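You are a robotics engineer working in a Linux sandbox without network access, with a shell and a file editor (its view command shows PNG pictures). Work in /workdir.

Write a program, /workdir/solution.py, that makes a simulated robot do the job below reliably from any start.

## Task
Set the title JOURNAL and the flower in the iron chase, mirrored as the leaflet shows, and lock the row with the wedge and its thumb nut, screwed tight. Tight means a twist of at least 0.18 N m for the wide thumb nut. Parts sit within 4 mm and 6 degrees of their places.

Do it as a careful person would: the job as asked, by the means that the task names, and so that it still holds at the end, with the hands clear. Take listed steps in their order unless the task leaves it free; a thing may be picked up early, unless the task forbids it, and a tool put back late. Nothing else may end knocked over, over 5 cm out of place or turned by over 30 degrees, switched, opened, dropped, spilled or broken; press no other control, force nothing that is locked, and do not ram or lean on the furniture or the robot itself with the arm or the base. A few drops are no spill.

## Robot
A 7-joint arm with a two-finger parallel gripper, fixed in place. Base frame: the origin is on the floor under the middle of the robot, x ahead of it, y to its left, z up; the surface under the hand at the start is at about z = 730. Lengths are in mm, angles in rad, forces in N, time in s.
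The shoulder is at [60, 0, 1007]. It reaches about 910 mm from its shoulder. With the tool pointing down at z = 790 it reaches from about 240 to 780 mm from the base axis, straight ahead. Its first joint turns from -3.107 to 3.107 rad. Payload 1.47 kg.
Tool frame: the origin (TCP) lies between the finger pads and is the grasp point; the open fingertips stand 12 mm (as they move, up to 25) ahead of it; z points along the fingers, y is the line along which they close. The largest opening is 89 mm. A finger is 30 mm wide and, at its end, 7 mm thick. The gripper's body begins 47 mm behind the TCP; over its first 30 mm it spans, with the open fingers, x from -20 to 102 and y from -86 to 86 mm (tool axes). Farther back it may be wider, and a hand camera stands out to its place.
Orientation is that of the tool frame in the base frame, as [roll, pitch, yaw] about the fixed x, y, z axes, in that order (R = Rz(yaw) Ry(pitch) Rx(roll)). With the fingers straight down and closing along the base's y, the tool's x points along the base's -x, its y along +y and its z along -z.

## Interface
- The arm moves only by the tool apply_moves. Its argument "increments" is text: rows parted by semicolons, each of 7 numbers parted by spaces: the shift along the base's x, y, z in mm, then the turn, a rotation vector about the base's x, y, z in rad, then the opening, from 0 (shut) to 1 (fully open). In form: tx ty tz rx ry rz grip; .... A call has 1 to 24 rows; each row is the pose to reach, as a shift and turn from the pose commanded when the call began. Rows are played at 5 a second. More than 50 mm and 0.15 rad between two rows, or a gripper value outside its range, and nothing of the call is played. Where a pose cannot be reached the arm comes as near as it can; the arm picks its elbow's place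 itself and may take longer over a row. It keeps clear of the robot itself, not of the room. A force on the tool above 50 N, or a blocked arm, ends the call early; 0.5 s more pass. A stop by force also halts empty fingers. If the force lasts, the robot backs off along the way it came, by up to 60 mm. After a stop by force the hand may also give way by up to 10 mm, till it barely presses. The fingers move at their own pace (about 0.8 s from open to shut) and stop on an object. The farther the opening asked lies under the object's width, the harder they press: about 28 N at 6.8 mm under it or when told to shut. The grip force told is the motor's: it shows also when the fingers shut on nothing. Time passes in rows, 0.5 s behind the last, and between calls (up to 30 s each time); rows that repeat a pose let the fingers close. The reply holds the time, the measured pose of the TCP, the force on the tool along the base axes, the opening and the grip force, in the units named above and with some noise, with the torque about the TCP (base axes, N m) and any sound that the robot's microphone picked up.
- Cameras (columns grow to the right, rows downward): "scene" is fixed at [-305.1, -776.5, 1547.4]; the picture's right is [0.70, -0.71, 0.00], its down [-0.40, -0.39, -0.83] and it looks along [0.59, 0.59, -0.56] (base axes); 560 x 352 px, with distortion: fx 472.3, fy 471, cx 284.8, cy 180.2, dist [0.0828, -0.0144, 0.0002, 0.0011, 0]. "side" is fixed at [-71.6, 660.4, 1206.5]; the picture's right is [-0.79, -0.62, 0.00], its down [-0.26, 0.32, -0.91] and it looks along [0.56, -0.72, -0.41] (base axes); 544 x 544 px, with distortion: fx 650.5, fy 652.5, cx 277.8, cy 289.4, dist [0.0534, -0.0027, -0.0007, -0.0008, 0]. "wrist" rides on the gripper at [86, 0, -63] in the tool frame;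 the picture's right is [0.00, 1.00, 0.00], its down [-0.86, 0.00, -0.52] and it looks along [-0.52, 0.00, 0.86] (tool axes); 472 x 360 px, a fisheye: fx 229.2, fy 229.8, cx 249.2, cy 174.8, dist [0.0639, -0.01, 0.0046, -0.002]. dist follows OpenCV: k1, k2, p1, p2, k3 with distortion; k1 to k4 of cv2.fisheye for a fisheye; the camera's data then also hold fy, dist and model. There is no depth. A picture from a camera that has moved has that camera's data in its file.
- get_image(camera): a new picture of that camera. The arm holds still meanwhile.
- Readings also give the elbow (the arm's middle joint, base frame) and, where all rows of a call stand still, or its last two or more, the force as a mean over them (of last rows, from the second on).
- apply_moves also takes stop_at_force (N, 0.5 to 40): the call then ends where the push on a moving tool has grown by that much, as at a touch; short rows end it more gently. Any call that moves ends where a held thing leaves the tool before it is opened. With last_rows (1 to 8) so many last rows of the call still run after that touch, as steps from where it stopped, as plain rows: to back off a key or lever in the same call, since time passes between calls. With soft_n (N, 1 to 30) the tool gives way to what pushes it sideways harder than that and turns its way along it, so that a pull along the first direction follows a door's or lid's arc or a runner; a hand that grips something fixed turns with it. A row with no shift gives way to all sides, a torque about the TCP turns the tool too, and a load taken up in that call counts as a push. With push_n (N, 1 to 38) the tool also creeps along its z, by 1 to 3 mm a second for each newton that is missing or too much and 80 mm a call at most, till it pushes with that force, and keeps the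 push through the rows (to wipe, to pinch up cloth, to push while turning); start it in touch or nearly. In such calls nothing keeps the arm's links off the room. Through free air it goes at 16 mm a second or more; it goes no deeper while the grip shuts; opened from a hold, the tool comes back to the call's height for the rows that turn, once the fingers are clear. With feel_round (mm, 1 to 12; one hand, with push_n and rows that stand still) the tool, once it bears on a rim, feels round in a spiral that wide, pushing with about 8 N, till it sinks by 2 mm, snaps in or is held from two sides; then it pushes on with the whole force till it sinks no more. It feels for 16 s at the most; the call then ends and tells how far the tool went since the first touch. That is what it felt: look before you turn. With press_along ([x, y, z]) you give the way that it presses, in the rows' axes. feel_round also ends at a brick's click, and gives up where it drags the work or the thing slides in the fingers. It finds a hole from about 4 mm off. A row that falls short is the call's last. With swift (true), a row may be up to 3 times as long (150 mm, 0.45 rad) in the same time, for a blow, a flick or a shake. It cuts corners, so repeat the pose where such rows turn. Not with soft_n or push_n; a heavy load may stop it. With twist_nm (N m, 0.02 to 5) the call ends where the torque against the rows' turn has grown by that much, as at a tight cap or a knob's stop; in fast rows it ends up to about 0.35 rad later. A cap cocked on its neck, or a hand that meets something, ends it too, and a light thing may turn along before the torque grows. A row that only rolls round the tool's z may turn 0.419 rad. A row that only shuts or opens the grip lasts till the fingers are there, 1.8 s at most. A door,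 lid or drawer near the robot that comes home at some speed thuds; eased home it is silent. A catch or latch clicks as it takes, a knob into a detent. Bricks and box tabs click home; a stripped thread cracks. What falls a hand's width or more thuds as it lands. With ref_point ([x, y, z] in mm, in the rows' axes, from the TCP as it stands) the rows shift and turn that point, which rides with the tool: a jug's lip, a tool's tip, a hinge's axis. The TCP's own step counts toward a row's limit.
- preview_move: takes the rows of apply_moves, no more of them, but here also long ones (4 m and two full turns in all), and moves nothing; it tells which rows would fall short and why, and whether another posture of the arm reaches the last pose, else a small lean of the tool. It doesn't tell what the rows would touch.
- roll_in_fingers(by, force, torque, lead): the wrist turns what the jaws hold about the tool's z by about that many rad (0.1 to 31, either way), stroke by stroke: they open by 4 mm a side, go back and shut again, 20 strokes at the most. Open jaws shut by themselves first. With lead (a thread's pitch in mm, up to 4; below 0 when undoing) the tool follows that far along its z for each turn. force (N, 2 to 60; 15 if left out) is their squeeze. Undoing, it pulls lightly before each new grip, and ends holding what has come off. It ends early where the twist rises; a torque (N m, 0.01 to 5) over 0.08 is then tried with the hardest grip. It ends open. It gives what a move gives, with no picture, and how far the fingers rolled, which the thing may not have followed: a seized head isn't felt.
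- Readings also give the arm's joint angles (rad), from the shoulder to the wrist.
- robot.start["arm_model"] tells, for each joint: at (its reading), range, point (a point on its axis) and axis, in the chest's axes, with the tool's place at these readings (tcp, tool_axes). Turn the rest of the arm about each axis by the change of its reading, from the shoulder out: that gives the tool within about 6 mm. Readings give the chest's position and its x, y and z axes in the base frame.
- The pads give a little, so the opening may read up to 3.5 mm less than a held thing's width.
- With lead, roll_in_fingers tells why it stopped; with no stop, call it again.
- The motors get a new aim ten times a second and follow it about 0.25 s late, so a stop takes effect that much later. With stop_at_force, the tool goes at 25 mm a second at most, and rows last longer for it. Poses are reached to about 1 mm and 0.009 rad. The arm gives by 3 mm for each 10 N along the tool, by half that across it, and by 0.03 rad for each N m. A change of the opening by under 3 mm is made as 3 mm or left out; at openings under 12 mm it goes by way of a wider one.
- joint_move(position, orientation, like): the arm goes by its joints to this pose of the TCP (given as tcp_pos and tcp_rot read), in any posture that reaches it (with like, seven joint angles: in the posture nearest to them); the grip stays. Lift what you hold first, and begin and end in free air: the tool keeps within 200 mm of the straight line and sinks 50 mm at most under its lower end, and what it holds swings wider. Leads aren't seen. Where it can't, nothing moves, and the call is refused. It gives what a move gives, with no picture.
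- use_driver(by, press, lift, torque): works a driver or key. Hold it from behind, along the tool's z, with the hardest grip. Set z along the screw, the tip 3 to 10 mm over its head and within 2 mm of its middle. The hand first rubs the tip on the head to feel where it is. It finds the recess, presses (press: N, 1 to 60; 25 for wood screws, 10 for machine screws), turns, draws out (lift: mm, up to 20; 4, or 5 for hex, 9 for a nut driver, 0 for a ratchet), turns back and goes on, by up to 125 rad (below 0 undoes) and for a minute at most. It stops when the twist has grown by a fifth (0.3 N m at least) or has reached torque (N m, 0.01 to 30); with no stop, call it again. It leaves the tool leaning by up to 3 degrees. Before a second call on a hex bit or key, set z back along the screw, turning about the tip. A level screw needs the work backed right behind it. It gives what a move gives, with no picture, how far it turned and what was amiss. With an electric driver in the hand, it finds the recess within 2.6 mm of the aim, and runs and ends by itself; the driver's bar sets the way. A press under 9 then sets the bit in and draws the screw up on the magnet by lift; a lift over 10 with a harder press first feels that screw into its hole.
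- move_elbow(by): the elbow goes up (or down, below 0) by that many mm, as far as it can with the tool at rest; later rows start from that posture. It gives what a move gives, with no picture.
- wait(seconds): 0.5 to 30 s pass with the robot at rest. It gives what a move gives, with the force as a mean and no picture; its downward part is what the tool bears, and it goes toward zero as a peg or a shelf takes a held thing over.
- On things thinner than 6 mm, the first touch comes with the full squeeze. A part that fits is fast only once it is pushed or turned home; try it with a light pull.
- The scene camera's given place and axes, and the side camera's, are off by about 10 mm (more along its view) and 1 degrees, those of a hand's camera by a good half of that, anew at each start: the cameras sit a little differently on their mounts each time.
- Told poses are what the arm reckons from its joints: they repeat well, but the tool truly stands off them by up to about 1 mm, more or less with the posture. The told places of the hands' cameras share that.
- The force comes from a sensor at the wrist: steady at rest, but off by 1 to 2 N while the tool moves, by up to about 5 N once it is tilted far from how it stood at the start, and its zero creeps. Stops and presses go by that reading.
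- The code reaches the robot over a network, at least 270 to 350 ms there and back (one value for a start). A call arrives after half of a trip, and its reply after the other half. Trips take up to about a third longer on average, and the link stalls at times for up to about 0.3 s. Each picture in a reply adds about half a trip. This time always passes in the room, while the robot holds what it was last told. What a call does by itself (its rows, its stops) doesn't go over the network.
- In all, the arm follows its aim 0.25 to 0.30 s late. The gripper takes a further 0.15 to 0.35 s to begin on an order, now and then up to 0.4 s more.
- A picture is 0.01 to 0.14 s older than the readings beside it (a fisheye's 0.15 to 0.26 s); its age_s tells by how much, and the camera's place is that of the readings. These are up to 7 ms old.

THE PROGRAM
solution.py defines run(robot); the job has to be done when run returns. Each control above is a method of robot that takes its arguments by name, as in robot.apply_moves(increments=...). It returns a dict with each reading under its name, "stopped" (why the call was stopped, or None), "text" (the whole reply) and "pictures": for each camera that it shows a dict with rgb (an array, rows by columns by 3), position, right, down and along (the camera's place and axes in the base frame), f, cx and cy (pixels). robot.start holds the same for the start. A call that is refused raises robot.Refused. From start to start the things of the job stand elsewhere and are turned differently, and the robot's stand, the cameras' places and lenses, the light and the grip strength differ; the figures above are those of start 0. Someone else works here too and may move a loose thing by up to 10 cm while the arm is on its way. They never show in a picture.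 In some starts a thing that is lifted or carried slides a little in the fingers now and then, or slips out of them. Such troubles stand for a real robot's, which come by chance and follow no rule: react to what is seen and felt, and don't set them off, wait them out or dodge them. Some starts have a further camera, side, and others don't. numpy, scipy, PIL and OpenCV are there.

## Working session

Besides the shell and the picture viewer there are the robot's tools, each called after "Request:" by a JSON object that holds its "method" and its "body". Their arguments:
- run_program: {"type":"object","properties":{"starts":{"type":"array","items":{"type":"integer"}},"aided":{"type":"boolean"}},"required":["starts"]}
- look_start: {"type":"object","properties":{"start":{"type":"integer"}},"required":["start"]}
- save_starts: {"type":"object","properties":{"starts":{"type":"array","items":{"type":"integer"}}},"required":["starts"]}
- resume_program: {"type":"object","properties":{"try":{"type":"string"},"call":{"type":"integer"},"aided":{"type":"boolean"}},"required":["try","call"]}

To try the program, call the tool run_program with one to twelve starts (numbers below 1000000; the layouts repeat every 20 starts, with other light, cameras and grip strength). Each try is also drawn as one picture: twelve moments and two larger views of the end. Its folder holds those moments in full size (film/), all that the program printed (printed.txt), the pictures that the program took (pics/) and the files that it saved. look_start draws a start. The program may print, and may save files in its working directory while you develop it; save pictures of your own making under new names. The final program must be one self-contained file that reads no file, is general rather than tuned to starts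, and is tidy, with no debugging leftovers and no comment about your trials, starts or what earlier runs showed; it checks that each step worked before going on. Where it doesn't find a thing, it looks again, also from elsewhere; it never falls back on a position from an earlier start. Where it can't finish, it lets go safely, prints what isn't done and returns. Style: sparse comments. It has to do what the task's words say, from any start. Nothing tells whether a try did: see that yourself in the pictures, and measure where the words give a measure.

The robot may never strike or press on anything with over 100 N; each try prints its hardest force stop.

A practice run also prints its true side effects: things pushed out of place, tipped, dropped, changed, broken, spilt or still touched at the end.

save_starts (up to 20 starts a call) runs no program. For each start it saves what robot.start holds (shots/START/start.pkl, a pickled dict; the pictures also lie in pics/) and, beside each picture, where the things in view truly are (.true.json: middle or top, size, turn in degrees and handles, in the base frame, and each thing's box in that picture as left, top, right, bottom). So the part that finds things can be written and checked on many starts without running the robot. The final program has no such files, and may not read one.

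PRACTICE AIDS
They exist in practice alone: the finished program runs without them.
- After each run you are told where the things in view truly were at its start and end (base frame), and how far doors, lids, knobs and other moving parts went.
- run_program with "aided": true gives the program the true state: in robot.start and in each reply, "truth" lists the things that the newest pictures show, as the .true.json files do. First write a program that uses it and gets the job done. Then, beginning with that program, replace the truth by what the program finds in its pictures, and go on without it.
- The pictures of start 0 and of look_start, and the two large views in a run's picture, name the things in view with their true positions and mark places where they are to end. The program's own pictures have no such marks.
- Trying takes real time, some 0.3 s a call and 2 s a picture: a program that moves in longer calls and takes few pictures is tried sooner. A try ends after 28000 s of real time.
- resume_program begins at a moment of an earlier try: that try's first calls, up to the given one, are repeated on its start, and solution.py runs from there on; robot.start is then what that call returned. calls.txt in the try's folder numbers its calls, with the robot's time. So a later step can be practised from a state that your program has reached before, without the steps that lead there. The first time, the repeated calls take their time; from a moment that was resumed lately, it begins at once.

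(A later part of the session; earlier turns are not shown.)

```bash
cd /workdir; ls; wc -l part_*.py; cat build.py
```

```text
__pycache__
build.py
crops.py
d1.py
dev2.py
devlib.py
drop_t.py
dsheet.py
elb.py
final_a.py
fix0.npy
logsheet.py
margins.py
mk_test.py
ov.py
part_arm.py
part_fallen.py
part_job.py
part_job_v1.py
part_vision.py
part_vision_v1.py
pics
psheet.py
r9.py
runs
sheet.py
shots
smoke.py
solution.py
start0
stress.py
t1.py
t10.py
t11.py
t12.py
t13.py
t14.py
t15.py
t16.py
t17.py
t18.pkl
t18.py
t19.py
t2.py
t20.pkl
t20.py
t21.py
t3.py
t4.py
t5.py
t6.py
t7.py
t8.py
t9.py
tr.sh
tw.py
v
vis.py
   153 part_arm.py
   100 part_fallen.py
   715 part_job.py
   577 part_job_v1.py
   512 part_vision.py
   500 part_vision_v1.py
  2557 total
import sys,re
final=len(sys.argv)>1
out=''
for f in ('part_vision.py','part_fallen.py','part_arm.py','part_job.py'):
    t=open(f).read(); t=re.sub(r'^from part_\w+ import \*\n','',t); out+=t
if final: out=''.join(l for l in out.splitlines(True) if not l.rstrip().endswith('#D'))
else:
    out=''.join(l.replace('print(','dprint(') if l.rstrip().endswith('#D') else l.replace('print(','bprint(') for l in out.splitlines(True))
    out=out.replace('import cv2\n',"import sys; sys.path.insert(0, '/workdir')\nfrom dev2 import Spy, dprint, bprint\nimport cv2\n",1)
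    out=out.replace('def run(robot):','def run_(robot):')+'''

def run(robot):
    global R
    R = Spy(robot)
    try: run_(R)
    finally: R.save()
'''
open('solution.py','w').write(out); compile(out,'solution.py','exec'); print(len(out.splitlines()),'lines')
```

```bash
cd /workdir; cat part_job.py
```

```text
from part_arm import *


# ---------------------------------------------------------------- the job

ALL_YAWS = np.radians(np.arange(0, 360, 10))
PARTS, FLOWER = {**BLOCKS, 'wedge': WEDGE, 'nut': NUT}, BLOCKS['flower']
LEADING = 0.12
STROKE = 1.5
TIGHT, TIGHTER = 0.20, 0.28
TILTS = np.arange(-8, 9) * 0.07
TILT_RANGE = -0.35, 0.87


def spiral(spacing, radius):
    spots = [spacing * np.array([i + j / 2, j * 0.866, 0]) for i in range(-4, 5) for j in range(-4, 5)]
    spots = [spot for spot in spots if np.linalg.norm(spot) <= radius]
    return sorted(spots, key=lambda spot: np.hypot(spot[0], 1.3 * spot[1]))


def place_in_row(block):
    """Where along the chase the block's middle belongs."""
    return CLOSED_END + block.width / 2 - sum(BLOCKS[name].width + LEADING for name in ROW[:ROW.index(block.name) + 1])


def search(picture, part, guess, half, yaws):
    """Looks for one part around a guess. Returns its pose, or None."""
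    if part in (WEDGE, NUT):
        return find_holed(picture, part, guess.p, half, np.sort(np.append(yaws, np.add(yaws, 0.087))))
    for _, block, pose in find_blocks(picture, guess.p, half, BLOCKS.values(), yaws):
        if block is part:
            return aligned(part, pose, guess)
    return None


def aligned(part, pose, model):
    """Of the poses that look alike, the one turned most like the model."""
    count = 4 if part is FLOWER else 1 + part.symmetric
    poses = [pose @ level(0, 0, 0, 2 * PI * k / count) for k in range(count)]
    return max(poses, key=lambda turned: np.trace(model.R.T @ turned.R))


def meeting_point(sightings):
    """The point nearest to the lines of sight from the pictures to the poses."""
    planes = [np.eye(3) - np.outer(*[unit(pose.p - picture.eye)] * 2) for picture, pose in sightings]
    return np.linalg.solve(sum(planes), sum(across @ pose.p for across, (_, pose) in zip(planes, sightings)))


def hand_points(width):
    """Points of the hand, in its own frame, that need room while it closes on a part of this width."""
    tip, inner = fingertip(width), width / 2
    pads = product(np.linspace(-15, 15, 7), np.linspace(inner - 2, inner + 14, 4), [tip])
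    fingers = product((-15, 15), (inner, inner + 19), (tip - 12, tip - 28))
    links, body = product((-15, 15), [inner + 35], [tip - 45]), product((-20, 102), (0, 20, 40), [-47])
    points = np.array([*pads, *fingers, *links, *body])
    return np.vstack([points, points * [1, -1, 1]])


def squared(attitude, axis):
    """A part's attitude in the hand once the fingers have shut along this one of its axes."""
    swing = np.cross(attitude[:, axis] * np.sign(attitude[1, axis]), [0, 1, 0])
    return turn(unit(swing) * np.arcsin(np.linalg.norm(swing))) @ attitude


def landing(part, attitude):
    """How far up a held part's face can be laid (1, 0 or -1), and the hand's tilt for that."""
    x, _, z = attitude[:, abs(attitude[1]).argmin()]
    tilts = np.arctan2(-x, z) + np.arange(-3, 4) * PI / 2
    choices = []
    for tilt in tilts[abs(tilts - np.clip(tilts, *TILT_RANGE)) < 0.37]:
        up = round(Stance([0, 0, 0], 0, tilt).pose.R[2] @ attitude[:, 2])
        choices.append((up if part.name in BLOCKS else abs(up), tilt))
    return max(choices, key=lambda choice: choice[0] - 0.1 * abs(choice[1]))


class Typesetter:
    def __init__(self, robot):
        self.arm = Arm(robot)
        self.table = 730.0
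        self.places, self.homes = {}, {}
        self.chase, self.rear = None, 500.0
        self.holding, self.held = None, None
        self.done, self.nut_is_on = [], False

    # ------------------------------------------------------------ getting about

    def clear(self, stance):
        """Is the stance in reach, with the camera clear of the leaflet behind the chase?"""
        ahead = np.cos(stance.heading)
        return self.arm.overreach(stance) < 0 and (ahead < 0.35 or stance.p[0] + 110 * ahead < self.rear)

    def cruise(self):
        """The height at which the hand and what it holds pass over everything on the table."""
        hang = corners(self.holding, self.held)[:, 2].max() if self.holding else 0
        return self.table + max(82, hang + 42)

    def travel(self, target):
        """Goes over the target. The hand swings round only upright, and well short of the leaflet."""
        arm, cruise = self.arm, self.cruise()
        start = arm.within_reach(arm.aim.at_height(max(arm.aim.p[2], cruise)))
        heading = start.heading + wrap(target.heading - start.heading)
        if abs(heading - azimuth(target.p)) > 3.2:
            heading -= 2 * PI * np.sign(heading)
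        end = arm.within_reach(Stance([*target.p[:2], max(target.p[2], cruise)], heading, target.tilt))
        between = [start, end]
        if abs(heading - start.heading) > 0.4 or distance(start.p, end.p) > 150:
            between = [Stance(stance.p, stance.heading) for stance in between]
        if np.cos(np.linspace(start.heading, heading, 20)).max() > 0.5:
            between = [stance.shifted([min(0, self.rear - 125 - stance.p[0]), 0, 0]) for stance in between]
        arm.move(start, *between, end, step=25 if self.holding else 45)

    def rise(self):
        self.arm.glide(self.arm.aim.at_height(max(self.arm.aim.p[2], self.cruise())), step=15)

    def stand_back(self):
        arm = self.arm
        self.rise()
        if not self.holding:
            arm.opening = FULL_OPENING
        arm.glide(Stance([min(arm.aim.p[0], 430), arm.aim.p[1], self.table + 350], arm.aim.heading), step=30)

    def view(self, point, heading, height, back=0.0, tilt=0.0):
        self.travel(Stance([*(point - back * direction(heading))[:2], self.table + height], heading, tilt))
        picture = self.arm.look()
        if self.holding:
            picture.cover(self.holding, picture.tool @ self.held)
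        return picture

    # ------------------------------------------------------------ finding things

    def overview(self):
        side = 1 if self.arm.aim.p[1] > 0 else -1
        self.stand_back()
        self.arm.unwind(Stance([470, 330 * side, self.table + 300], PI / 2))
        return [self.view(np.array([470, y * side, 0]), PI / 2, 300) for y in (330, 110, -110, -330)]

    def on_tray(self, part, point, yaw=0.0):
        return level(*point[:2], self.table + TRAY_FLOOR + part.height, yaw)

    def blocks_in(self, picture, half, middle=None):
        if middle is None:
            middle = picture.eye - 0.3 * (picture.eye[2] - self.table) * direction(picture.tool.yaw)
        return find_blocks(picture, self.on_tray(Block, middle).p, half, BLOCKS.values(), ALL_YAWS)

    def survey(self):
        """Finds the chase and the groups of blocks from high up, then lists each group from nearer."""
        pictures = self.overview()
        score, self.chase = find_chase(pictures, [500, 0, self.table + 18], 280)
        if score < 0.6:
            raise Setback('the chase is not to be seen')
        self.chase = self.chase.at_height(self.table)
        self.rear = self.chase.p[0] + 160
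        found = [result for picture in pictures for result in self.blocks_in(picture, 260)]
        points = [pose.p for score, block, pose in found if score > 0.8 and block.name not in 'JLT']
        groups = []
        while points and len(groups) < 3:
            group = max(([p for p in points if distance(p, q) < 170] for q in points), key=len)
            groups.append((np.min(group, 0) + np.max(group, 0)) / 2)
            points = [p for p in points if distance(p, groups[-1]) > 200]
        if not groups:
            raise Setback('no type is to be seen')
        groups.sort(key=lambda middle: -distance(middle, self.arm.shoulder))
        pictures = [self.view(middle, PI / 2, 150) for middle in groups]
        self.take_stock(pictures)
        self.tune_camera(groups[::-1])
        for picture in pictures:
            picture.correct(self.arm.correction)
        self.take_stock(pictures)
        self.homes = dict(self.places)
        self.find_chase(known=False)

    def take_stock(self, pictures):
        found = [result for picture in pictures for result in self.blocks_in(picture, 170)]
        upright = np.angle(sum(np.exp(1j * pose.yaw) for _, block, pose in found if not block.symmetric))
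        for _, block, pose in sorted(found, key=lambda result: result[0] + 0.1 * np.cos(result[2].yaw - upright)):
            self.places[block.name] = aligned(block, pose, level(0, 0, 0, upright))
        for picture in pictures:
            for part in (WEDGE, NUT):
                pose = search(picture, part, self.on_tray(part, picture.tool.p, upright), 170, ALL_YAWS)
                if pose:
                    self.places[part.name] = pose
        print('stock', {n: (p.p[:2].round(), round(np.degrees(p.yaw))) for n, p in self.places.items()})  #D

    def tune_camera(self, groups):
        """Looks at one group of blocks from many sides to find how the camera really sits."""
        for middle in groups * 2:
            names = [name for name, pose in self.places.items() if name in BLOCKS and distance(pose.p, middle) < 130]
            if len(names) < 3:
                continue
            middle = np.mean([self.places[name].p for name in names], 0)
            side = np.sign(middle[1])
            pictures = [self.view(middle, side * heading, *rest) for heading, *rest in (
                (1.57, 150, -10), (2.9, 82, 20), (1.57, 82, 30), (1.57, 120, -50, 0.4), (1.57, 120, -30, -0.25),
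                (-1.57, 150, 50), (-1.57, 82, 10), (-1.57, 120, -50, 0.4))]
            correction, face_z = self.arm.correction, self.table + TRAY_FLOOR + Block.height
            for half in (30, 25, 25):
                sightings = []
                for picture, name in product(pictures, names):
                    guess = self.places[name].at_height(face_z)
                    found = find_blocks(picture, guess.p, half, [BLOCKS[name]], [guess.yaw])
                    sightings += [(picture, name, pose) for _, _, pose in found[:1]]
                if len(sightings) < 8:
                    break
                correction, face_z, scatter = calibrate(sightings, correction, face_z)
                print('cal', len(sightings), correction * [1, 1, 1, 57, 57, 57], round(face_z, 2), round(scatter, 2))  #D
            if len(sightings) >= 15 and scatter < 0.45:
                self.arm.correction, self.table = correction, face_z - TRAY_FLOOR - Block.height
                return
        raise Setback('the camera could not be checked on the type')

    def flip(self):
        """The hand's turn against the chase that keeps the camera away from the leaflet."""
        def cost(flip):
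            heading = self.chase.yaw + flip
            return abs(wrap(heading - azimuth(self.chase.p))) + 10 * (np.cos(heading) > 0.15)
        return min((0.0, PI), key=cost)

    def track_chase(self, picture, reach=5, freedom=(3, 3, 1.5, 0, 0, 0.02)):
        """Refines the chase's pose. Returns False if it isn't where it was."""
        pose, share = fit(picture, CHASE, self.chase, (reach, 3, 1.5, 1.5), freedom)
        change = self.chase.inverse() @ pose
        print('  track', change.p, '%.4f %.2f' % (change.yaw, share))  #D
        if share > 0.75:
            self.chase = pose
        return share > 0.75 and np.hypot(*change.p[:2]) < 3 and abs(change.yaw) < 0.025

    def find_chase(self, known=True):
        for height in (160, 160, 160, 160, 230, 230, 160, 160):
            picture = self.view(self.chase.p, self.chase.yaw + self.flip(), height, -25)
            if known and self.track_chase(picture):
                return
            score, rough = find_chase([picture], [*self.chase.p[:2], self.table + 18], 140)
            if score < 0.35:
                continue
            results = []
            for end in (0, PI):
                guess = level(*rough.p[:2], self.table, rough.yaw + end)
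                pose, share = fit(picture, CHASE, guess, (8, 5, 3, 1.5, 1.5), (8, 8, 1.5, 0, 0, 0.05))
                gleam = min(stud_gleam(picture, pose) or 1, 2.5)
                results.append((share + 0.2 * gleam + 0.4 * known * np.cos(pose.yaw - self.chase.yaw), share, pose))
            print('chase', round(score, 2), [(round(r[0], 2), round(r[1], 2), r[2].p, round(np.degrees(r[2].yaw), 1)) for r in results])  #D
            _, share, self.chase = max(results, key=lambda result: result[0])
            known = known or share > 0.85
        raise Setback('the chase is not to be found')

    def side_view(self, pose):
        """A heading from which to look at a part without turning the camera to the leaflet."""
        heading = pose.yaw + self.flip()
        return heading if abs(np.cos(heading)) < 0.6 else np.copysign(PI / 2, np.sin(heading))

    def inspect(self, part, guess):
        """Looks from two places at a part that stands face up. Returns its pose, or None."""
        self.arm.opening = 60
        guess = self.on_tray(part, guess.p, guess.yaw)
        for _ in range(3):
            heading = self.side_view(guess)
            near_yaws = guess.yaw + np.radians([0, -10, 10])
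            above = self.view(guess.p, heading, part.height + 89, 55)
            first = search(above, part, guess, 20, near_yaws) or search(above, part, guess, 130, ALL_YAWS)
            if not first:
                return None
            if distance(first.p, guess.p) < 40:
                aside = self.view(first.p, heading, 82, -5)
                second = search(aside, part, first, 15, [first.yaw])
                if second and distance(first.p, second.p) < 12:
                    point = meeting_point([(above, first), (aside, second)])
                    print('  seen', part.name, point - [0, 0, self.table + part.height], first.p - point, second.p - point, '%.3f' % wrap(first.yaw - second.yaw))  #D
                    tops = self.table + part.height + np.array([TRAY_FLOOR, 0, CHASE_FLOOR])
                    yaw = heading if part is NUT else first.yaw + wrap(second.yaw - first.yaw) / 2
                    return next((level(*point[:2], top, yaw) for top in tops if abs(point[2] - top) < 2.9), None)
            guess = first
        return None

    def find_upright(self, part, spots):
        """Looks around these spots for the part with its face up. Returns its pose, or None."""
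        self.arm.opening = 60
        for heading in (PI / 2, -PI / 2):
            for spot in spots:
                picture = self.view(spot, heading, 170)
                lead = search(picture, part, self.on_tray(part, picture.tool.p, -PI / 2), 190, ALL_YAWS)
                pose = lead and self.inspect(part, lead)
                if pose:
                    return pose
        return None

    def note_neighbours(self, pictures, part, middle):
        """Notes the other blocks that two pictures agree on."""
        found = [result[1:] for picture in pictures for result in self.blocks_in(picture, 80, middle)]
        for (block, pose), (other, again) in combinations(found, 2):
            if block is other and block is not part and block.name not in self.done and distance(pose.p, again.p) < 2.5:
< truncated lines 291-418 >
...ted(-4 * self.chase.R[:, 0])))
        self.carry(lambda: arm.move(arm.aim.at_height(max(self.cruise(), stance.p[2] + 25)), step=12))

    def carry(self, motion):
        """Makes a move with the part in hand, and notes where it was lost if it is gone."""
        start = self.arm.stance.p
        try:
            motion()
        finally:
            if self.holding and self.arm.width < 5:
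                part, self.holding = self.holding, None
                R.say('LOST ' + part.name); self.arm.look(); print(R.th.get(part.name))  #D
                lost = self.arm.stance.pose @ self.held
                back = min(35, distance(start, lost.p)) * direction(azimuth(start - lost.p))
                self.places[part.name] = self.on_tray(part, lost.p + back, lost.yaw)
                raise Setback(f'the {part.name} slipped from the fingers')

    def put_aside(self):
        """Sets what the hand holds on a free spot of a tray, face as far up as can be, square to the robot."""
        arm, part = self.arm, self.holding
        up, tilt = landing(part, self.held.R)
        others = [pose.p for name, pose in self.places.items() if name != part.name]
        homes = [pose.p for pose in self.homes.values()]
        spots = [(a + b) / 2 for a, b in combinations_with_replacement(homes, 2) if distance(a, b) < 180]
        choices = []
        for spot, heading in product(spots, (PI / 2, -PI / 2, 0, PI)[:2 if abs(tilt) > 0.1 else 4]):
            stance = Stance(spot, heading, np.clip(tilt, *TILT_RANGE))
            body = corners(part, stance.pose @ self.held)
            stance = stance.shifted([*(spot - body.mean(0))[:2], self.table + TRAY_FLOOR - body[:, 2].min()])
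            if self.clear(stance):
                goal = Stance(stance.p, heading, tilt).pose @ self.held
                wrist = stance.pose([0, 0, -HAND_LENGTH])
                room = min([distance(spot, other) for other in others] + [40 + part.width / 2])
                room += 3 * min(self.headroom(stance.pose(hand_points(arm.width)), part).min(), 0)
                stretch = max(arm.overreach(Stance(spot, 0).raised(25)) + 70, 0)
                handy = 20 * abs(goal.R[1, 0 if up > 0 else 2]) - 0.3 * stretch
                effort = distance(spot, arm.aim.p) + 60 * abs(wrap(heading - arm.aim.heading)) + 2 * abs(wrist[1])
                choices.append((room + handy - effort / 100, goal, stance))
        _, goal, stance = max(choices, key=lambda choice: choice[0])
        print('  aside', part.name, 'up', up, 'tilt %.2f' % tilt, stance.p, 'heading %.2f score %.0f' % (stance.heading, _))  #D
        self.carry(lambda: self.travel(stance))
        stance = Stance.of(stance.pose, arm.aim.heading)
        if arm.feel(stance.raised(7), step=2.0):
            arm.feel(stance.raised(-5))
        self.let_go()
        self.places[part.name] = goal

    def let_go(self):
        self.arm.grip(self.arm.width + 10)
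        self.holding = None
        self.arm.move(self.arm.aim.raised(28), step=14)

    # ------------------------------------------------------------ setting

    def hover(self, place):
        """Brings the held part over a place in the chase. Returns the stance that would put it there."""
        arm, part, unmoved = self.arm, self.holding, False
        for _ in range(3):
            stance = Stance.of(self.chase @ place @ self.held.inverse(), arm.aim.heading)
            if not self.clear(stance):
                break
            self.carry(lambda: self.travel(stance))
            picture = arm.look()
            pose, share = fit(picture, part, picture.tool @ self.held, (7, 4, 2, 1.5), (0, 0, 4, 0, 0, 0))
            slide = picture.tool.inverse()(pose.p) - self.held.p
            print('  held', part.name, slide, 'lean %.3f share %.2f' % (np.arccos(min(1, pose.R[2, 2])), share), 'n', R.n, R.th.get(part.name, {}).get('tilt'))  #D
            if share > 0.45 and slide[2] > 1.5:
                self.held = self.held.shifted(slide)
            picture.cover(part, picture.tool @ self.held)
            if unmoved or self.track_chase(picture, 3, (1.5, 1.5, 1.5, 0, 0, 0.003)):
                return arm.stance_for(self.chase.at_height(self.table) @ place @ self.held.inverse())
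            before = self.chase
            self.carry(self.find_chase)
            unmoved = distance(before.p, self.chase.p) < 2
        raise Setback('the chase has been moved')

    def lower(self, stance, above, shifts, slack):
        """Feels down to a stance from this far above it, with each shift in turn while the part lands too high."""
        arm = self.arm
        arm.move(stance.at_height(arm.aim.p[2]))
        if arm.aim.p[2] > stance.p[2] + above:
            self.carry(lambda: arm.feel(stance.raised(above), step=2.5))
        for k, shift in enumerate(shifts):
            attempt = stance.shifted(self.chase.R @ shift)
            if k:
                self.carry(lambda: arm.move(arm.aim.raised(2), attempt.at_height(arm.aim.p[2] + 2)))
            self.carry(lambda: arm.feel(attempt.raised(-5)))
            if not arm.stopped:
                raise Setback(f'the {self.holding.name} met nothing where the chase was')
            print('  lower', k, 'left %.1f' % (arm.stance.p[2] - stance.p[2]), arm.force)  #D
            if arm.stance.p[2] < stance.p[2] + slack:
                return attempt
        raise Setback(f'the {self.holding.name} does not go down')

    def in_chase(self, picture, block):
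        """The block's pose in the chase, if it stands near its place in the channel, the right way up."""
        guess = self.chase @ Pose([place_in_row(block), 0, CHASE_FLOOR + block.height])
        for _, _, pose in find_blocks(picture, guess.p, 25, [block], [guess.yaw]):
            pose = self.chase.inverse() @ pose
            if abs(pose.p[1]) < 2.5 and abs(pose.yaw) < 0.09:
                return pose
        return None

    def view_chase(self, x, height=115, back=35):
        self.arm.opening = 70
        for _ in range(2):
            picture = self.view(self.chase([x, 0, 0]), self.chase.yaw + self.flip(), height, back)
            if self.track_chase(picture):
                return picture
            self.find_chase()
        raise Setback('the chase does not stay put')

    def check(self, x, test):
        """Applies a test to pictures of this place in the chase, from one spot after another, until it passes."""
        return next(filter(None, (test(self.view_chase(x, *spot)) for spot in ((115, 35), (135, 10), (95, 20)))), None)

    def push(self, block, start, end):
        """Slides a block along the channel with the shut fingers."""
        arm = self.arm
        reach = block.width / 2 + 15
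        chase = self.chase.at_height(self.table)
        behind, home = (arm.stance_for(Stance(chase([x - reach, 0, CHASE_FLOOR + 4 + fingertip(0)]),
                                              arm.aim.heading + wrap(2 * (chase.yaw - arm.aim.heading)) / 2).pose)
                        for x in (max(start - 3.5, STUD_X + 20 + reach), end))
        arm.opening = 0
        arm.move(behind.at_height(arm.aim.p[2]), behind.raised(24))
        if not arm.feel(behind, step=1.5):
            raise Setback(f'the fingers found no room behind the {block.name}')
        arm.feel(home, step=1.0)
        print('  pushed', block.name, arm.stopped is None, 'short %.1f' % ((home.p - arm.stance.p) @ chase.R[:, 0]))  #D
        back = Stance(arm.stance.p - 4 * chase.R[:, 0], home.heading)
        arm.move(back)
        arm.move(back.raised(30), step=12)

    def set_block(self, block):
        x = place_in_row(block)
        entry = x + block.width / 2 - 19
        self.pick_up(block)
        stance = self.hover(Pose([entry, 0, CHASE_FLOOR + block.height]))
        self.lower(stance, 17, [[0, dy, 0] for dy in (0, 0.6, -0.6, 1.2, -1.2, 1.9, -1.9)], slack=6)
        self.let_go()
        self.places[block.name] = self.chase @ Pose([entry, 0, CHASE_FLOOR + block.height])
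        for extra, slack in ((0.2, 1.0), (1.0, 1.2), (1.8, 2.0)):
            self.push(block, entry, x + extra)
            pose = self.check(x, lambda picture: self.in_chase(picture, block))
            if not pose:
                break
            print('  row', block.name, pose.p - [x, 0, 32], '%.3f' % pose.yaw)  #D
            entry, self.places[block.name] = pose.p[0], self.chase @ pose
            if entry > x - slack:
                return
        raise Setback(f'the {block.name} does not stand in its place')

    def set_wedge(self):
        arm = self.arm
        self.pick_up(WEDGE)
        seat = self.hover(Pose([STUD_X + 0.5, 0, CHASE_FLOOR + WEDGE.height]))
        seat = self.lower(seat, 26, spiral(1.2, 3.3), slack=13)
        hole = seat.pose(self.held.p)
        for sway in (1.4, 2.2, 3.0, 3.6, 3.6):
            print('  wedge left %.1f' % (arm.stance.p[2] - seat.p[2]), arm.force)  #D
            if arm.stance.p[2] < seat.p[2] + 1.2:
                break
            phases = np.arange(1, 25) * PI / 12
            wiggle = [seat.at_height(arm.aim.p[2]).turned(0.018 * np.sin(4 * phase), hole).shifted(
                sway * self.chase.R @ [np.sin(phase), np.sin(2 * phase), 0]) for phase in phases]
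            self.carry(lambda: arm.play(wiggle, push_n=3.5))
        else:
            raise Setback('the wedge does not go down between the walls')
        self.let_go()
        self.places['wedge'] = self.chase @ Pose([STUD_X, 0, CHASE_FLOOR + WEDGE.height])
        if not self.check(STUD_X + 20, lambda picture: shows_wedge(picture, self.chase)):
            raise Setback('the wedge does not lie in its place')

    def stroke_heading(self):
        """Where a stroke on the nut begins, so that the camera stays clear of the leaflet."""
        return azimuth(self.chase.p) + 1.1 + STROKE

    def start_nut(self):
        """Turns the nut on the stud until a light pull finds it caught."""
        arm = self.arm
        self.pick_up(NUT)
        yaw = self.stroke_heading() - self.chase.yaw + np.arctan2(-self.held.R[1, 0], self.held.R[0, 0])
        start = self.hover(level(STUD_X, 0, STUD_TOP - 1 + NUT.height, yaw))
        for spot in spiral(1.2, 2.5):
            stance = self.lower(start, 6, [spot], slack=5).at_height(arm.stance.p[2])
            middle = stance.pose(self.held.p)
            rows = [stance.turned(-STROKE * k / 12, middle).raised(-0.3 - 0.02 * k) for k in range(1, 13)]
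            self.carry(lambda: arm.glide(*rows, twist_nm=0.15))
            R.say('turned')  #D
            self.carry(lambda: arm.feel(arm.aim.raised(3), step=0.4, force=3))
            if arm.stopped:
                R.say('caught')  #D
                self.nut_is_on, self.places['nut'] = True, stance.pose @ self.held
                return self.let_go()
            self.carry(lambda: arm.move(stance.raised(6)))
        raise Setback('the nut does not take the thread')

    def over_stud(self, opening, height):
        """Brings the hand over the stud. Returns the stance that has the fingertips at this height."""
        tips = self.chase.at_height(self.table)([STUD_X, 0, height])
        stance = Stance(tips, self.stroke_heading()).raised(fingertip(opening))
        self.arm.opening = opening
        self.travel(stance)
        self.arm.look()
        return self.arm.stance_for(stance.pose)

    def tighten_nut(self):
        arm = self.arm
        stance = self.over_stud(NUT.width + 12, NUT_TOP - 7)
        if not arm.feel(stance, step=1.5):
            raise Setback('the fingers met something beside the nut')
        for _ in range(32):
            arm.move(stance)
            if arm.roll(STROKE, TIGHT):
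                break
        else:
            raise Setback('the nut does not come tight')
        R.say('tight after %d' % _)  #D
        arm.move(stance)
        arm.roll(STROKE, TIGHTER)
        R.say('tighter')  #D
        arm.move(arm.aim.raised(30), step=12)

    def set_nut(self):
        if not self.nut_is_on:
            self.start_nut()
        self.nut_is_on = self.check(STUD_X + 20, lambda picture: shows_nut(picture, self.chase))
        if not self.nut_is_on:
            raise Setback('the nut has not stayed on the stud')
        self.tighten_nut()
        self.view_chase(STUD_X + 20)
        top = self.over_stud(0, NUT_TOP)
        self.arm.feel(top.raised(8), step=2.5)
        self.arm.feel(top.raised(-4))
        print('  nut top %.1f' % (self.arm.stance.p[2] - top.p[2]), self.arm.stopped is not None)  #D
        if not self.arm.stopped or self.arm.stance.p[2] > top.p[2] + 3:
            raise Setback('the nut is not down on the wedge')

    def proofread(self):
        for name in ROW:
            block = BLOCKS[name]
            x = place_in_row(block)
            if ROW.index(name) % 3 == 0:
                picture = self.view_chase(x - 20)
            pose = self.in_chase(picture, block) or self.check(x, lambda closer: self.in_chase(closer, block))
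            print('  proof', name, pose and pose.p[:2] - [x, 0])  #D
            if not pose or abs(pose.p[0] - x) > 3:
                raise Setback(f'the {name} is not seen in its place')

    # ------------------------------------------------------------ the whole

    def recover(self, again):
        """Frees the hand after a setback. The arm takes a fresh posture if that may help."""
        arm = self.arm
        self.carry(self.rise)
        if again or arm.cramped:
            self.carry(self.stand_back)
            self.carry(lambda: arm.unwind(Stance([400, arm.aim.p[1], self.table + 350], azimuth(arm.aim.p) + PI / 2)))
        if self.holding:
            self.put_aside()

    def attempt(self, name, step):
        for count in range(7):
            try:
                if count:
                    self.recover(count > 1)
                step()
                self.done.append(name)
                return True
            except Setback as setback:
                print(f'{name}: {setback}')
                R.say('SETBACK')  #D
        return False

    def leave(self):
        for step in (lambda: self.recover(False), self.stand_back):
            try:
                step()
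            except Setback as setback:
                print(f'leaving: {setback}')

    def work(self):
        """Returns the steps that are not done."""
        steps = [('survey', self.survey)] + [(name, lambda name=name: self.set_block(BLOCKS[name])) for name in ROW]
        steps += [('wedge', self.set_wedge), ('nut', self.set_nut), ('last look', self.proofread)]
        for name, step in steps:
            if name in self.done: continue  #D
            R.checkpoint(self, name)  #D
            if not self.attempt(name, step):
                break
        self.leave()
        return [name for name, _ in steps if name not in self.done]


def run(robot):
    left = Typesetter(robot).work()
    print('Not done: ' + ', '.join(left) if left else 'The row is set and locked.')
```

```bash
cd /workdir; sed -n 285,425p part_job.py
```

```text
    def note_neighbours(self, pictures, part, middle):
        """Notes the other blocks that two pictures agree on."""
        found = [result[1:] for picture in pictures for result in self.blocks_in(picture, 80, middle)]
        for (block, pose), (other, again) in combinations(found, 2):
            if block is other and block is not part and block.name not in self.done and distance(pose.p, again.p) < 2.5:
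                self.places[block.name] = aligned(block, pose, self.places.get(block.name, pose))

    def find_fallen(self, part, spot):
        """Looks from all sides for the part's body near a spot. Returns its rough pose, or None."""
        self.arm.opening = FULL_OPENING
        least = Solid(part).half.min() - 3
        for half in (55, 25):
            far = min(self.rear - 80 - spot[0], 80)
            near = min(-80, far - 100)
            pictures = [self.view(spot + [dx, 0, 0], heading, 88, 5) for heading, dx in
                        ((PI / 2, far), (PI / 2, near), (-PI / 2, near), (-PI / 2, far))]
            floor = np.array([*spot[:2], self.table])
            self.note_neighbours(pictures, part, spot)
            score, body = find_solid(pictures, part, floor, half, lambda points: self.headroom(points, part) > least)
            glyph, pose = with_face(pictures, part, body)
            print('  fallen', part.name, '%.2f' % score, body.p, 'glyph %.2f up %.2f' % (glyph, pose.R[2, 2]), [R.th.get(part.name, {}).get(k) for k in ('centre', 'tilt')], 'n', R.n)  #D
            if score < (0.4 if glyph > 0.85 else 0.5):
                return None
            if distance(body.p, spot) < 15:
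                break
            spot = body.p
        return pose

    def locate(self, part):
        """Looks where the part was, then around there, then anywhere. Returns its pose and whether that is exact."""
        known = self.places.get(part.name) or self.chase
        everywhere = [known.p, self.chase.p] + [np.array([self.chase.p[0], y, 0]) for y in (330, 160, -160, -330)]
        around = [known.p + spot for spot in spiral(85, 90)]
        looks = [(lambda: self.inspect(part, known), True), (lambda: self.find_fallen(part, around[0]), False),
                 (lambda: self.find_upright(part, everywhere), True)]
        looks += [(lambda spot=spot: self.find_fallen(part, spot), False) for spot in around[1:]]
        for look, exact in looks:
            pose = look()
            if pose:
                self.places[part.name] = aligned(part, pose, known)
                return self.places[part.name], exact
        raise Setback(f'the {part.name} is not to be found')

    # ------------------------------------------------------------ picking up

    def headroom(self, points, without):
        """How far the points are above the table and what is known to stand on it, but for one part."""
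        things = [(pose, PARTS[name].boxes) for name, pose in self.places.items() if name != without.name]
        ground = np.full(len(points), self.table)
        for pose, boxes in things + [(self.chase, CHASE.relief)]:
            x, y, _ = pose.inverse()(points).T
            for x0, x1, y0, y1, _, top in boxes:
                over = (x > x0 - 1) & (x < x1 + 1) & (y > y0 - 1) & (y < y1 + 1)
                ground[over] = np.maximum(ground[over], pose.p[2] + top)
        return points[:, 2] - ground

    def grips(self, part, pose, exact):
        """Grips on the part, each with its cost. The cheapest are square, or let the part be stood up."""
        solid = Solid(part)
        middle, top = pose(solid.middle), corners(part, pose)[:, 2].max()
        heights = [pose(part.grip_point)[2]] if exact else [middle[2] - 3]
        heights += list(np.arange(heights[0] + 1.5, top - 3, 1.5))
        spins = np.arange(6) * PI / 6 if part is NUT else [0]
        for spin, axis, side, tilt in product(spins, range(3), (1, -1), TILTS):
            turned = pose.nudged([0, 0, 0, 0, 0, spin])
            across = turned.R[:, axis]
            if abs(across[2]) > 0.55:
                continue
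            heading = azimuth(across) + side * PI / 2
            tool = Stance(middle, heading, tilt).pose.R
            up, landing_tilt = landing(part, squared(tool.T @ turned.R, axis))
            square = exact and axis == 1 and tilt == 0 and (part is NUT or np.cos(heading - pose.yaw - self.flip()) > 0)
            cost = (3 * (1 - up) + 10 * abs(across[2]) + abs(tilt) * (1 if tilt > 0 else 2) + 0.3 * abs(landing_tilt)
                    + 0.2 * (axis != 1) + 0.02 * abs(wrap(heading - self.arm.aim.heading)))
            for offset, z in product((0, 5, -5, 10, -10), heights):
                if part is NUT and axis != 2 and z > middle[2] + 2:
                    continue
                tips = [*(middle + offset * direction(heading))[:2], z]
                suits = square and offset == 0 and z == heights[0]
                extra = abs(offset) / 15 + (z - heights[0]) / 6 + 2 * (not suits)
                yield cost + extra, (tips, heading, tilt), turned, axis, suits

    def pick_up(self, part):
        """Takes the part in the grip that suits the chase, by way of a handier place if need be."""
        for _ in range(6):
            pose, exact = self.locate(part)
            foot = corners(part, pose)[:, 2].min()
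            for _, tips, pose, axis, suits in sorted(self.grips(part, pose, exact), key=lambda grip: grip[0]):
                width = 2 * Solid(part).half[axis]
                stance = Stance(*tips)
                stance = stance.shifted(-fingertip(width) * stance.pose.R[:, 2])
                hand = stance.pose(hand_points(width))
                if self.clear(stance) and hand[:, 2].min() > foot + 1.5 and self.headroom(hand, part).min() > 1.2:
                    break
            else:
                raise Setback(f'the fingers have no room to take the {part.name}')
            print('  grip', part.name, 'axis', axis, 'suits', suits, np.array(tips[0]) - pose(Solid(part).middle), 'heading %.2f tilt %.2f cost %.2f' % (*tips[1:], _))  #D
            self.grasp(part, pose, stance, axis, 1.4 if exact else 5)
            if suits and abs(self.held.R[1, 1]) > 0.9:
                return
            self.put_aside()
        raise Setback(f'the {part.name} could not be gripped squarely')

    def grasp(self, part, pose, stance, axis, tolerance):
        arm, solid = self.arm, Solid(part)
        width = 2 * solid.half[axis]
        top = corners(part, pose)[:, 2].max()
        depth = top - stance.pose(hand_points(width))[:, 2].min()
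        arm.opening = width + 12
        if abs(wrap(stance.heading - arm.aim.heading)) > 0.3 or stance.tilt or top > self.table + 45:
            self.travel(stance.raised(depth + 12))
            arm.look()
        stance = arm.stance_for(stance.pose)
        arm.move(stance.at_height(arm.aim.p[2]), stance.raised(depth + max(5, self.table + 33 - top)))
        if not arm.feel(stance, step=2.0, force=4):
            if arm.stance.p[2] > stance.p[2] + depth - 5:
                raise Setback(f'the fingers met something beside the {part.name}')
            arm.move(arm.aim.raised(2))
        arm.grip(0)
        R.say('gripped ' + part.name)  #D
        if part is FLOWER and axis < 2 and abs(arm.width - 2 * solid.half[1 - axis]) < 0.9:
            # The flower looks the same after a quarter turn, but its body is not square.
            pose, axis = pose @ level(0, 0, 0, PI / 2), 1 - axis
        elif abs(arm.width - width) > tolerance:
            arm.grip(width + 12)
            raise Setback(f'the fingers missed the {part.name}')
        middle = arm.as_seen().inverse()(pose(solid.middle)) * [1, 0, 1]
        square = squared(stance.pose.R.T @ pose.R, axis)
        self.holding, self.held = part, Pose(middle - square @ solid.middle, square)
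        x, y, z = self.chase.inverse()(pose(solid.middle))
        if part.name in BLOCKS and abs(x) < CLOSED_END and abs(y) < 5 and z < CHASE_FLOOR + 17:
            # Lifted straight out of the row, a block would drag its neighbour along.
            self.carry(lambda: arm.feel(arm.aim.shifted(-4 * self.chase.R[:, 0])))
        self.carry(lambda: arm.move(arm.aim.at_height(max(self.cruise(), stance.p[2] + 25)), step=12))

    def carry(self, motion):
        """Makes a move with the part in hand, and notes where it was lost if it is gone."""
        start = self.arm.stance.p
        try:
            motion()
```

```bash
cd /workdir; cat part_arm.py; cat part_fallen.py
```

```text
from part_fallen import *


# ---------------------------------------------------------------- the arm

FULL_OPENING = 89.0
ARM_LENGTH, WRIST_OFFSET, HAND_LENGTH, NEAREST = 636.0, 76.0, 247.0, 255.0


class Setback(Exception):
    """A step has not worked."""


class Stance:
    """A tool pose with the fingers down: the heading is the camera's side, a tilt raises the camera."""

    def __init__(self, p, heading, tilt=0.0):
        self.p, self.heading, self.tilt = np.array(p, float), heading, tilt
        self.pose = Pose(p, turn([0, 0, heading]) @ np.diag([1.0, -1, -1]) @ turn([0, tilt, 0]))

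    @staticmethod
    def of(pose, rough_heading):
        heading = np.arctan2(pose.R[0, 1], -pose.R[1, 1])
        return Stance(pose.p, rough_heading + wrap(heading - rough_heading), np.arctan2(pose.R[2, 0], -pose.R[2, 2]))

    def shifted(self, by):
        return Stance(self.p + by, self.heading, self.tilt)

    def raised(self, by):
        return self.shifted([0, 0, by])

    def at_height(self, z):
        return self.raised(z - self.p[2])

    def turned(self, angle, about):
        return Stance(about + turn([0, 0, angle]) @ (self.p - about), self.heading + angle, self.tilt)

    def toward(self, other, share):
        return Stance(self.p + share * (other.p - self.p), self.heading + share * (other.heading - self.heading),
                      self.tilt + share * (other.tilt - self.tilt))


def azimuth(p):
    return np.arctan2(p[1], p[0])


def distance(a, b):
    return float(np.hypot(a[0] - b[0], a[1] - b[1]))


def in_steps(start, targets, step):
    path = []
    for target in targets:
        swing = np.hypot(target.heading - start.heading, target.tilt - start.tilt)
        count = int(np.ceil(max(np.linalg.norm(target.p - start.p) / step, swing / 0.13) - 1e-3))
        path += [start.toward(target, (k + 1) / count) for k in range(count)]
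        start = target
    return path


class Arm:
    def __init__(self, robot):
        self.robot, self.correction, self.bias, self.cramped = robot, np.zeros(6), np.zeros(3), False
        self.shoulder = np.add(robot.start['chest position'], robot.start['arm_model']['point'][0])
        self.read(robot.start)
        self.aim, self.trust, self.opening = self.stance, 1, self.width

    def read(self, reply):
        self.stopped, self.width = reply.get('stopped'), reply['gripper_width']
        self.force = np.array(reply['wrist_force'])
        pose = Pose(reply['tcp_pos'], Rotation.from_euler('xyz', reply['tcp_rot']).as_matrix())
        self.stance = Stance.of(pose, azimuth(pose.p) - reply['joint angles'][6])

    def call(self, control, **arguments):
        try:
            return getattr(self.robot, control)(**arguments)
        except self.robot.Refused as refusal:
            raise Setback(f'the robot refused: {refusal}')

    def overreach(self, stance):
        axis = stance.pose.R[:, 2]
        wrist = stance.p - HAND_LENGTH * axis - self.shoulder
        return np.hypot(np.linalg.norm(np.cross(wrist, axis)) - WRIST_OFFSET, wrist @ axis) - ARM_LENGTH

    def within_reach(self, stance):
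        while self.overreach(stance) > 0:
            stance = stance.shifted(-3 * direction(azimuth(stance.p - self.shoulder)))
        return stance.shifted(max(0, NEAREST - np.hypot(*stance.p[:2])) * direction(azimuth(stance.p)))

    def play(self, stances, **options):
        """Plays rows, and keeps track of the commanded pose, which the readings show only roughly."""
        rows = []
        for stance in stances:
            spin = Rotation.from_matrix(stance.pose.R @ self.aim.pose.R.T).as_rotvec()
            numbers = [*(stance.p - self.aim.p), *spin, np.clip(self.opening / FULL_OPENING, 0, 1)]
            rows.append(' '.join(f'{number:.4f}' for number in numbers))
        self.read(self.call('apply_moves', increments=';'.join(rows), **options))
        last = stances[-1]
        seen = Stance.of(self.stance.pose, self.stance.heading if self.stopped else last.heading)
        off = np.linalg.norm(seen.p - last.p) + 60 * np.hypot(seen.heading - last.heading, seen.tilt - last.tilt)
        if self.stopped or off > 4:
            self.aim, self.trust = seen, 1
            return False
        self.trust = min(self.trust + 1, 8)
        self.aim = last.toward(seen, 1 / self.trust if np.linalg.norm(self.force) < 3 else 0)
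        return True

    def glide(self, *targets, step=40.0, **options):
        """Goes in straight lines. Returns False where the robot stopped short."""
        path = [self.within_reach(stance) for stance in in_steps(self.aim, targets, step) + [targets[-1]]]
        path = in_steps(self.aim, path, 48) + path[-1:]
        return all(self.play(path[k:k + 24], **options) for k in range(0, len(path), 24))

    def move(self, *targets, step=40.0):
        arrived = self.glide(*targets, step=step)
        if not arrived and not self.stopped and np.linalg.norm(self.aim.p - targets[-1].p) < 12:
            arrived = self.glide(targets[-1])
        if not arrived:
            self.cramped = not self.stopped
            raise Setback(self.stopped or 'the arm fell short')

    def feel(self, target, step=0.8, force=3.5):
        """Creeps to the target. Returns False at a touch."""
        return self.glide(target, step=step, stop_at_force=force)

    def grip(self, opening):
        self.opening = opening
        self.play([self.aim] * 3)

    def roll(self, angle, torque):
        """Screws down. Returns True where the twist rose to the torque."""
        self.read(self.call('roll_in_fingers', by=angle, force=60, torque=torque, lead=1.0))
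        self.aim, self.trust, self.opening = self.stance, 1, self.width
        return 'torque asked' in (self.stopped or '')

    def unwind(self, stance):
        """Goes by the joints, into the posture with the elbow up."""
        bearing, angles = azimuth(stance.p), Rotation.from_matrix(stance.pose.R).as_euler('xyz')
        self.read(self.call('joint_move', position=stance.p.tolist(), orientation=angles.tolist(),
                            like=[bearing, 0, 0, 1.9, 0, 1.2, wrap(bearing - stance.heading)]))
        self.aim, self.trust, self.cramped = self.stance, 1, False

    def look(self):
        picture = Picture(self.call('get_image', camera='wrist')['pictures']['wrist'], self.width, self.correction)
        self.bias = picture.tool.p - self.stance.p
        return picture

    def as_seen(self):
        """The tool's pose in the camera's reckoning, which differs a little from the readings."""
        return self.stance.pose.shifted(self.bias)

    def stance_for(self, pose):
        return Stance.of(pose.shifted(-self.bias), self.aim.heading)
from part_vision import *


# ---------------------------------------------------------------- parts in any attitude

CUBE_TURNS = Rotation.create_group('O')


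class Solid:
    """A part's body as a prism. Its corners are given from its middle."""

    def __init__(self, part):
        low, high = part.boxes[0].reshape(3, 2).T
        self.middle, self.half = (high + low) / 2, (high - low) / 2
        ring = circle(1, 12)[0] if part is NUT else np.array([[1, 1, 0], [-1, 1, 0], [-1, -1, 0], [1, -1, 0]])
        count, up = len(ring), np.array([0, 0, 1])
        self.corners = np.vstack([ring + up, ring - up]) * self.half
        sides, edges = ring + np.roll(ring, -1, 0), []
        for i, side in enumerate(sides):
            j = (i + 1) % count
            edges += [(i, j, up, side), (i + count, j + count, -up, side), (i, i + count, sides[i - 1], side)]
        self.first, self.second, *self.normals = map(np.array, zip(*edges))

    def agreement(self, picture, field, places, turns):
        """For many poses at once: how well the edges in sight follow those of the picture, from -1 to 1."""
        pixels = picture.project(places[:, None] + np.einsum('nij,cj->nci', turns, self.corners)) @ [1, 1j]
        eyes = np.einsum('nij,ni->nj', turns, picture.eye - places)
        facing = np.any([eyes @ normals.T > (normals * self.corners[self.first]).sum(1) for normals in self.normals], 0)
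        start, span = pixels[:, self.first], pixels[:, self.second] - pixels[:, self.first]
        total = 0
        for share in (0.13, 0.38, 0.62, 0.87):
            spots = start + share * span + (0.5 + 0.5j)
            total = total + field[np.clip(spots.imag, 0, field.shape[0] - 1).astype(int),
                                  np.clip(spots.real, 0, field.shape[1] - 1).astype(int)] / 4
        length = abs(span) + 1e-6
        return -(facing * (total * span.conj() ** 2).real / length).sum(1) / (facing * length).sum(1)


def corners(part, pose):
    solid = Solid(part)
    return pose(solid.middle + solid.corners)


def edge_field(picture):
    """The edges as complex numbers: their strength, up to 1, at twice the angle of their normals."""
    dy, dx = np.gradient(cv2.GaussianBlur(picture.channels['colour'], (0, 0), 0.5), axis=(0, 1))
    slope = dx + 1j * dy
    return (slope ** 2).mean(2) / ((abs(slope) ** 2).mean(2) + 0.022 ** 2) * picture.usable


def find_solid(pictures, part, middle, half, vacant):
    """Searches the vacant room above middle for the part's body. Returns a score and the body's pose."""
    solid, random = Solid(part), np.random.default_rng(0)
    fields = [edge_field(picture) for picture in pictures]
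    places = middle + random.uniform([-half, -half, 4], [half, half, 50], (300000, 3))
    places = places[vacant(places)]
    count = len(places)
    angles = random.random((count, 2)) * [PI / 2, 2 * PI]
    angles[::2, 0] = 0
    turns = Rotation.from_euler('xz', angles) * CUBE_TURNS[random.integers(0, 24, count)]

    def rate(places, turns):
        return np.mean([solid.agreement(picture, field, places, turns.as_matrix())
                        for picture, field in zip(pictures, blurred)], 0)

    for blur, rounds, keep in ((3.5, 0, 3000), (3.0, 10, 800), (1.8, 16, 200), (1.0, 30, 40), (0.5, 50, 1)):
        blurred = [ndimage.gaussian_filter(field, blur).astype(np.complex64) for field in fields]
        scores = rate(places, turns)
        for _ in range(rounds):
            step = random.normal(0, blur, (len(places), 6)) * random.uniform(0.2, 1, (len(places), 1))
            new_places, new_turns = places + 0.7 * step[:, :3], turns * Rotation.from_rotvec(0.05 * step[:, 3:])
            new_scores = rate(new_places, new_turns)
            better = (new_scores > scores) & vacant(new_places)
            places[better], scores[better] = new_places[better], new_scores[better]
            turns = Rotation.from_quat(np.where(better[:, None], new_turns.as_quat(), turns.as_quat()))
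        best = np.argsort(-scores)[:keep]
        places, turns = places[best], turns[best]
    return scores.max(), Pose(places[0], turns[0].as_matrix())


def with_face(pictures, part, body):
    """The part's pose from its body's, with the evidence: a face is where the glyph shows, or else out of sight."""
    solid, choices = Solid(part), []
    for cube in CUBE_TURNS.as_matrix():
        sizes = abs(cube.T) @ solid.half
        if abs(sizes - solid.half).max() > 2.3:
            continue
        face = body @ Pose(R=cube) @ Pose([0, 0, sizes[2] + 0.5])
        views = [picture for picture in pictures if unit(picture.eye - face.p) @ face.R[:, 2] > 0.25]
        if part in (WEDGE, NUT):
            evidence = face.R[2, 2] / 2
        elif views:
            points = plane(face, part.width / 2 + 3, 18, 1.0)
            matches = [cv2.matchTemplate(picture.read(picture.channels[part.channel], points), part.face(1.1)[1],
                                         cv2.TM_CCOEFF_NORMED).max() for picture in views]
            evidence = (max(matches) + np.mean(matches)) / 2
        else:
            evidence = 0.5 - 0.02 * face.R[2, 2]
        choices.append((evidence, Pose(body.p - face.R @ solid.middle, face.R)))
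    return max(choices, key=lambda choice: choice[0])
```

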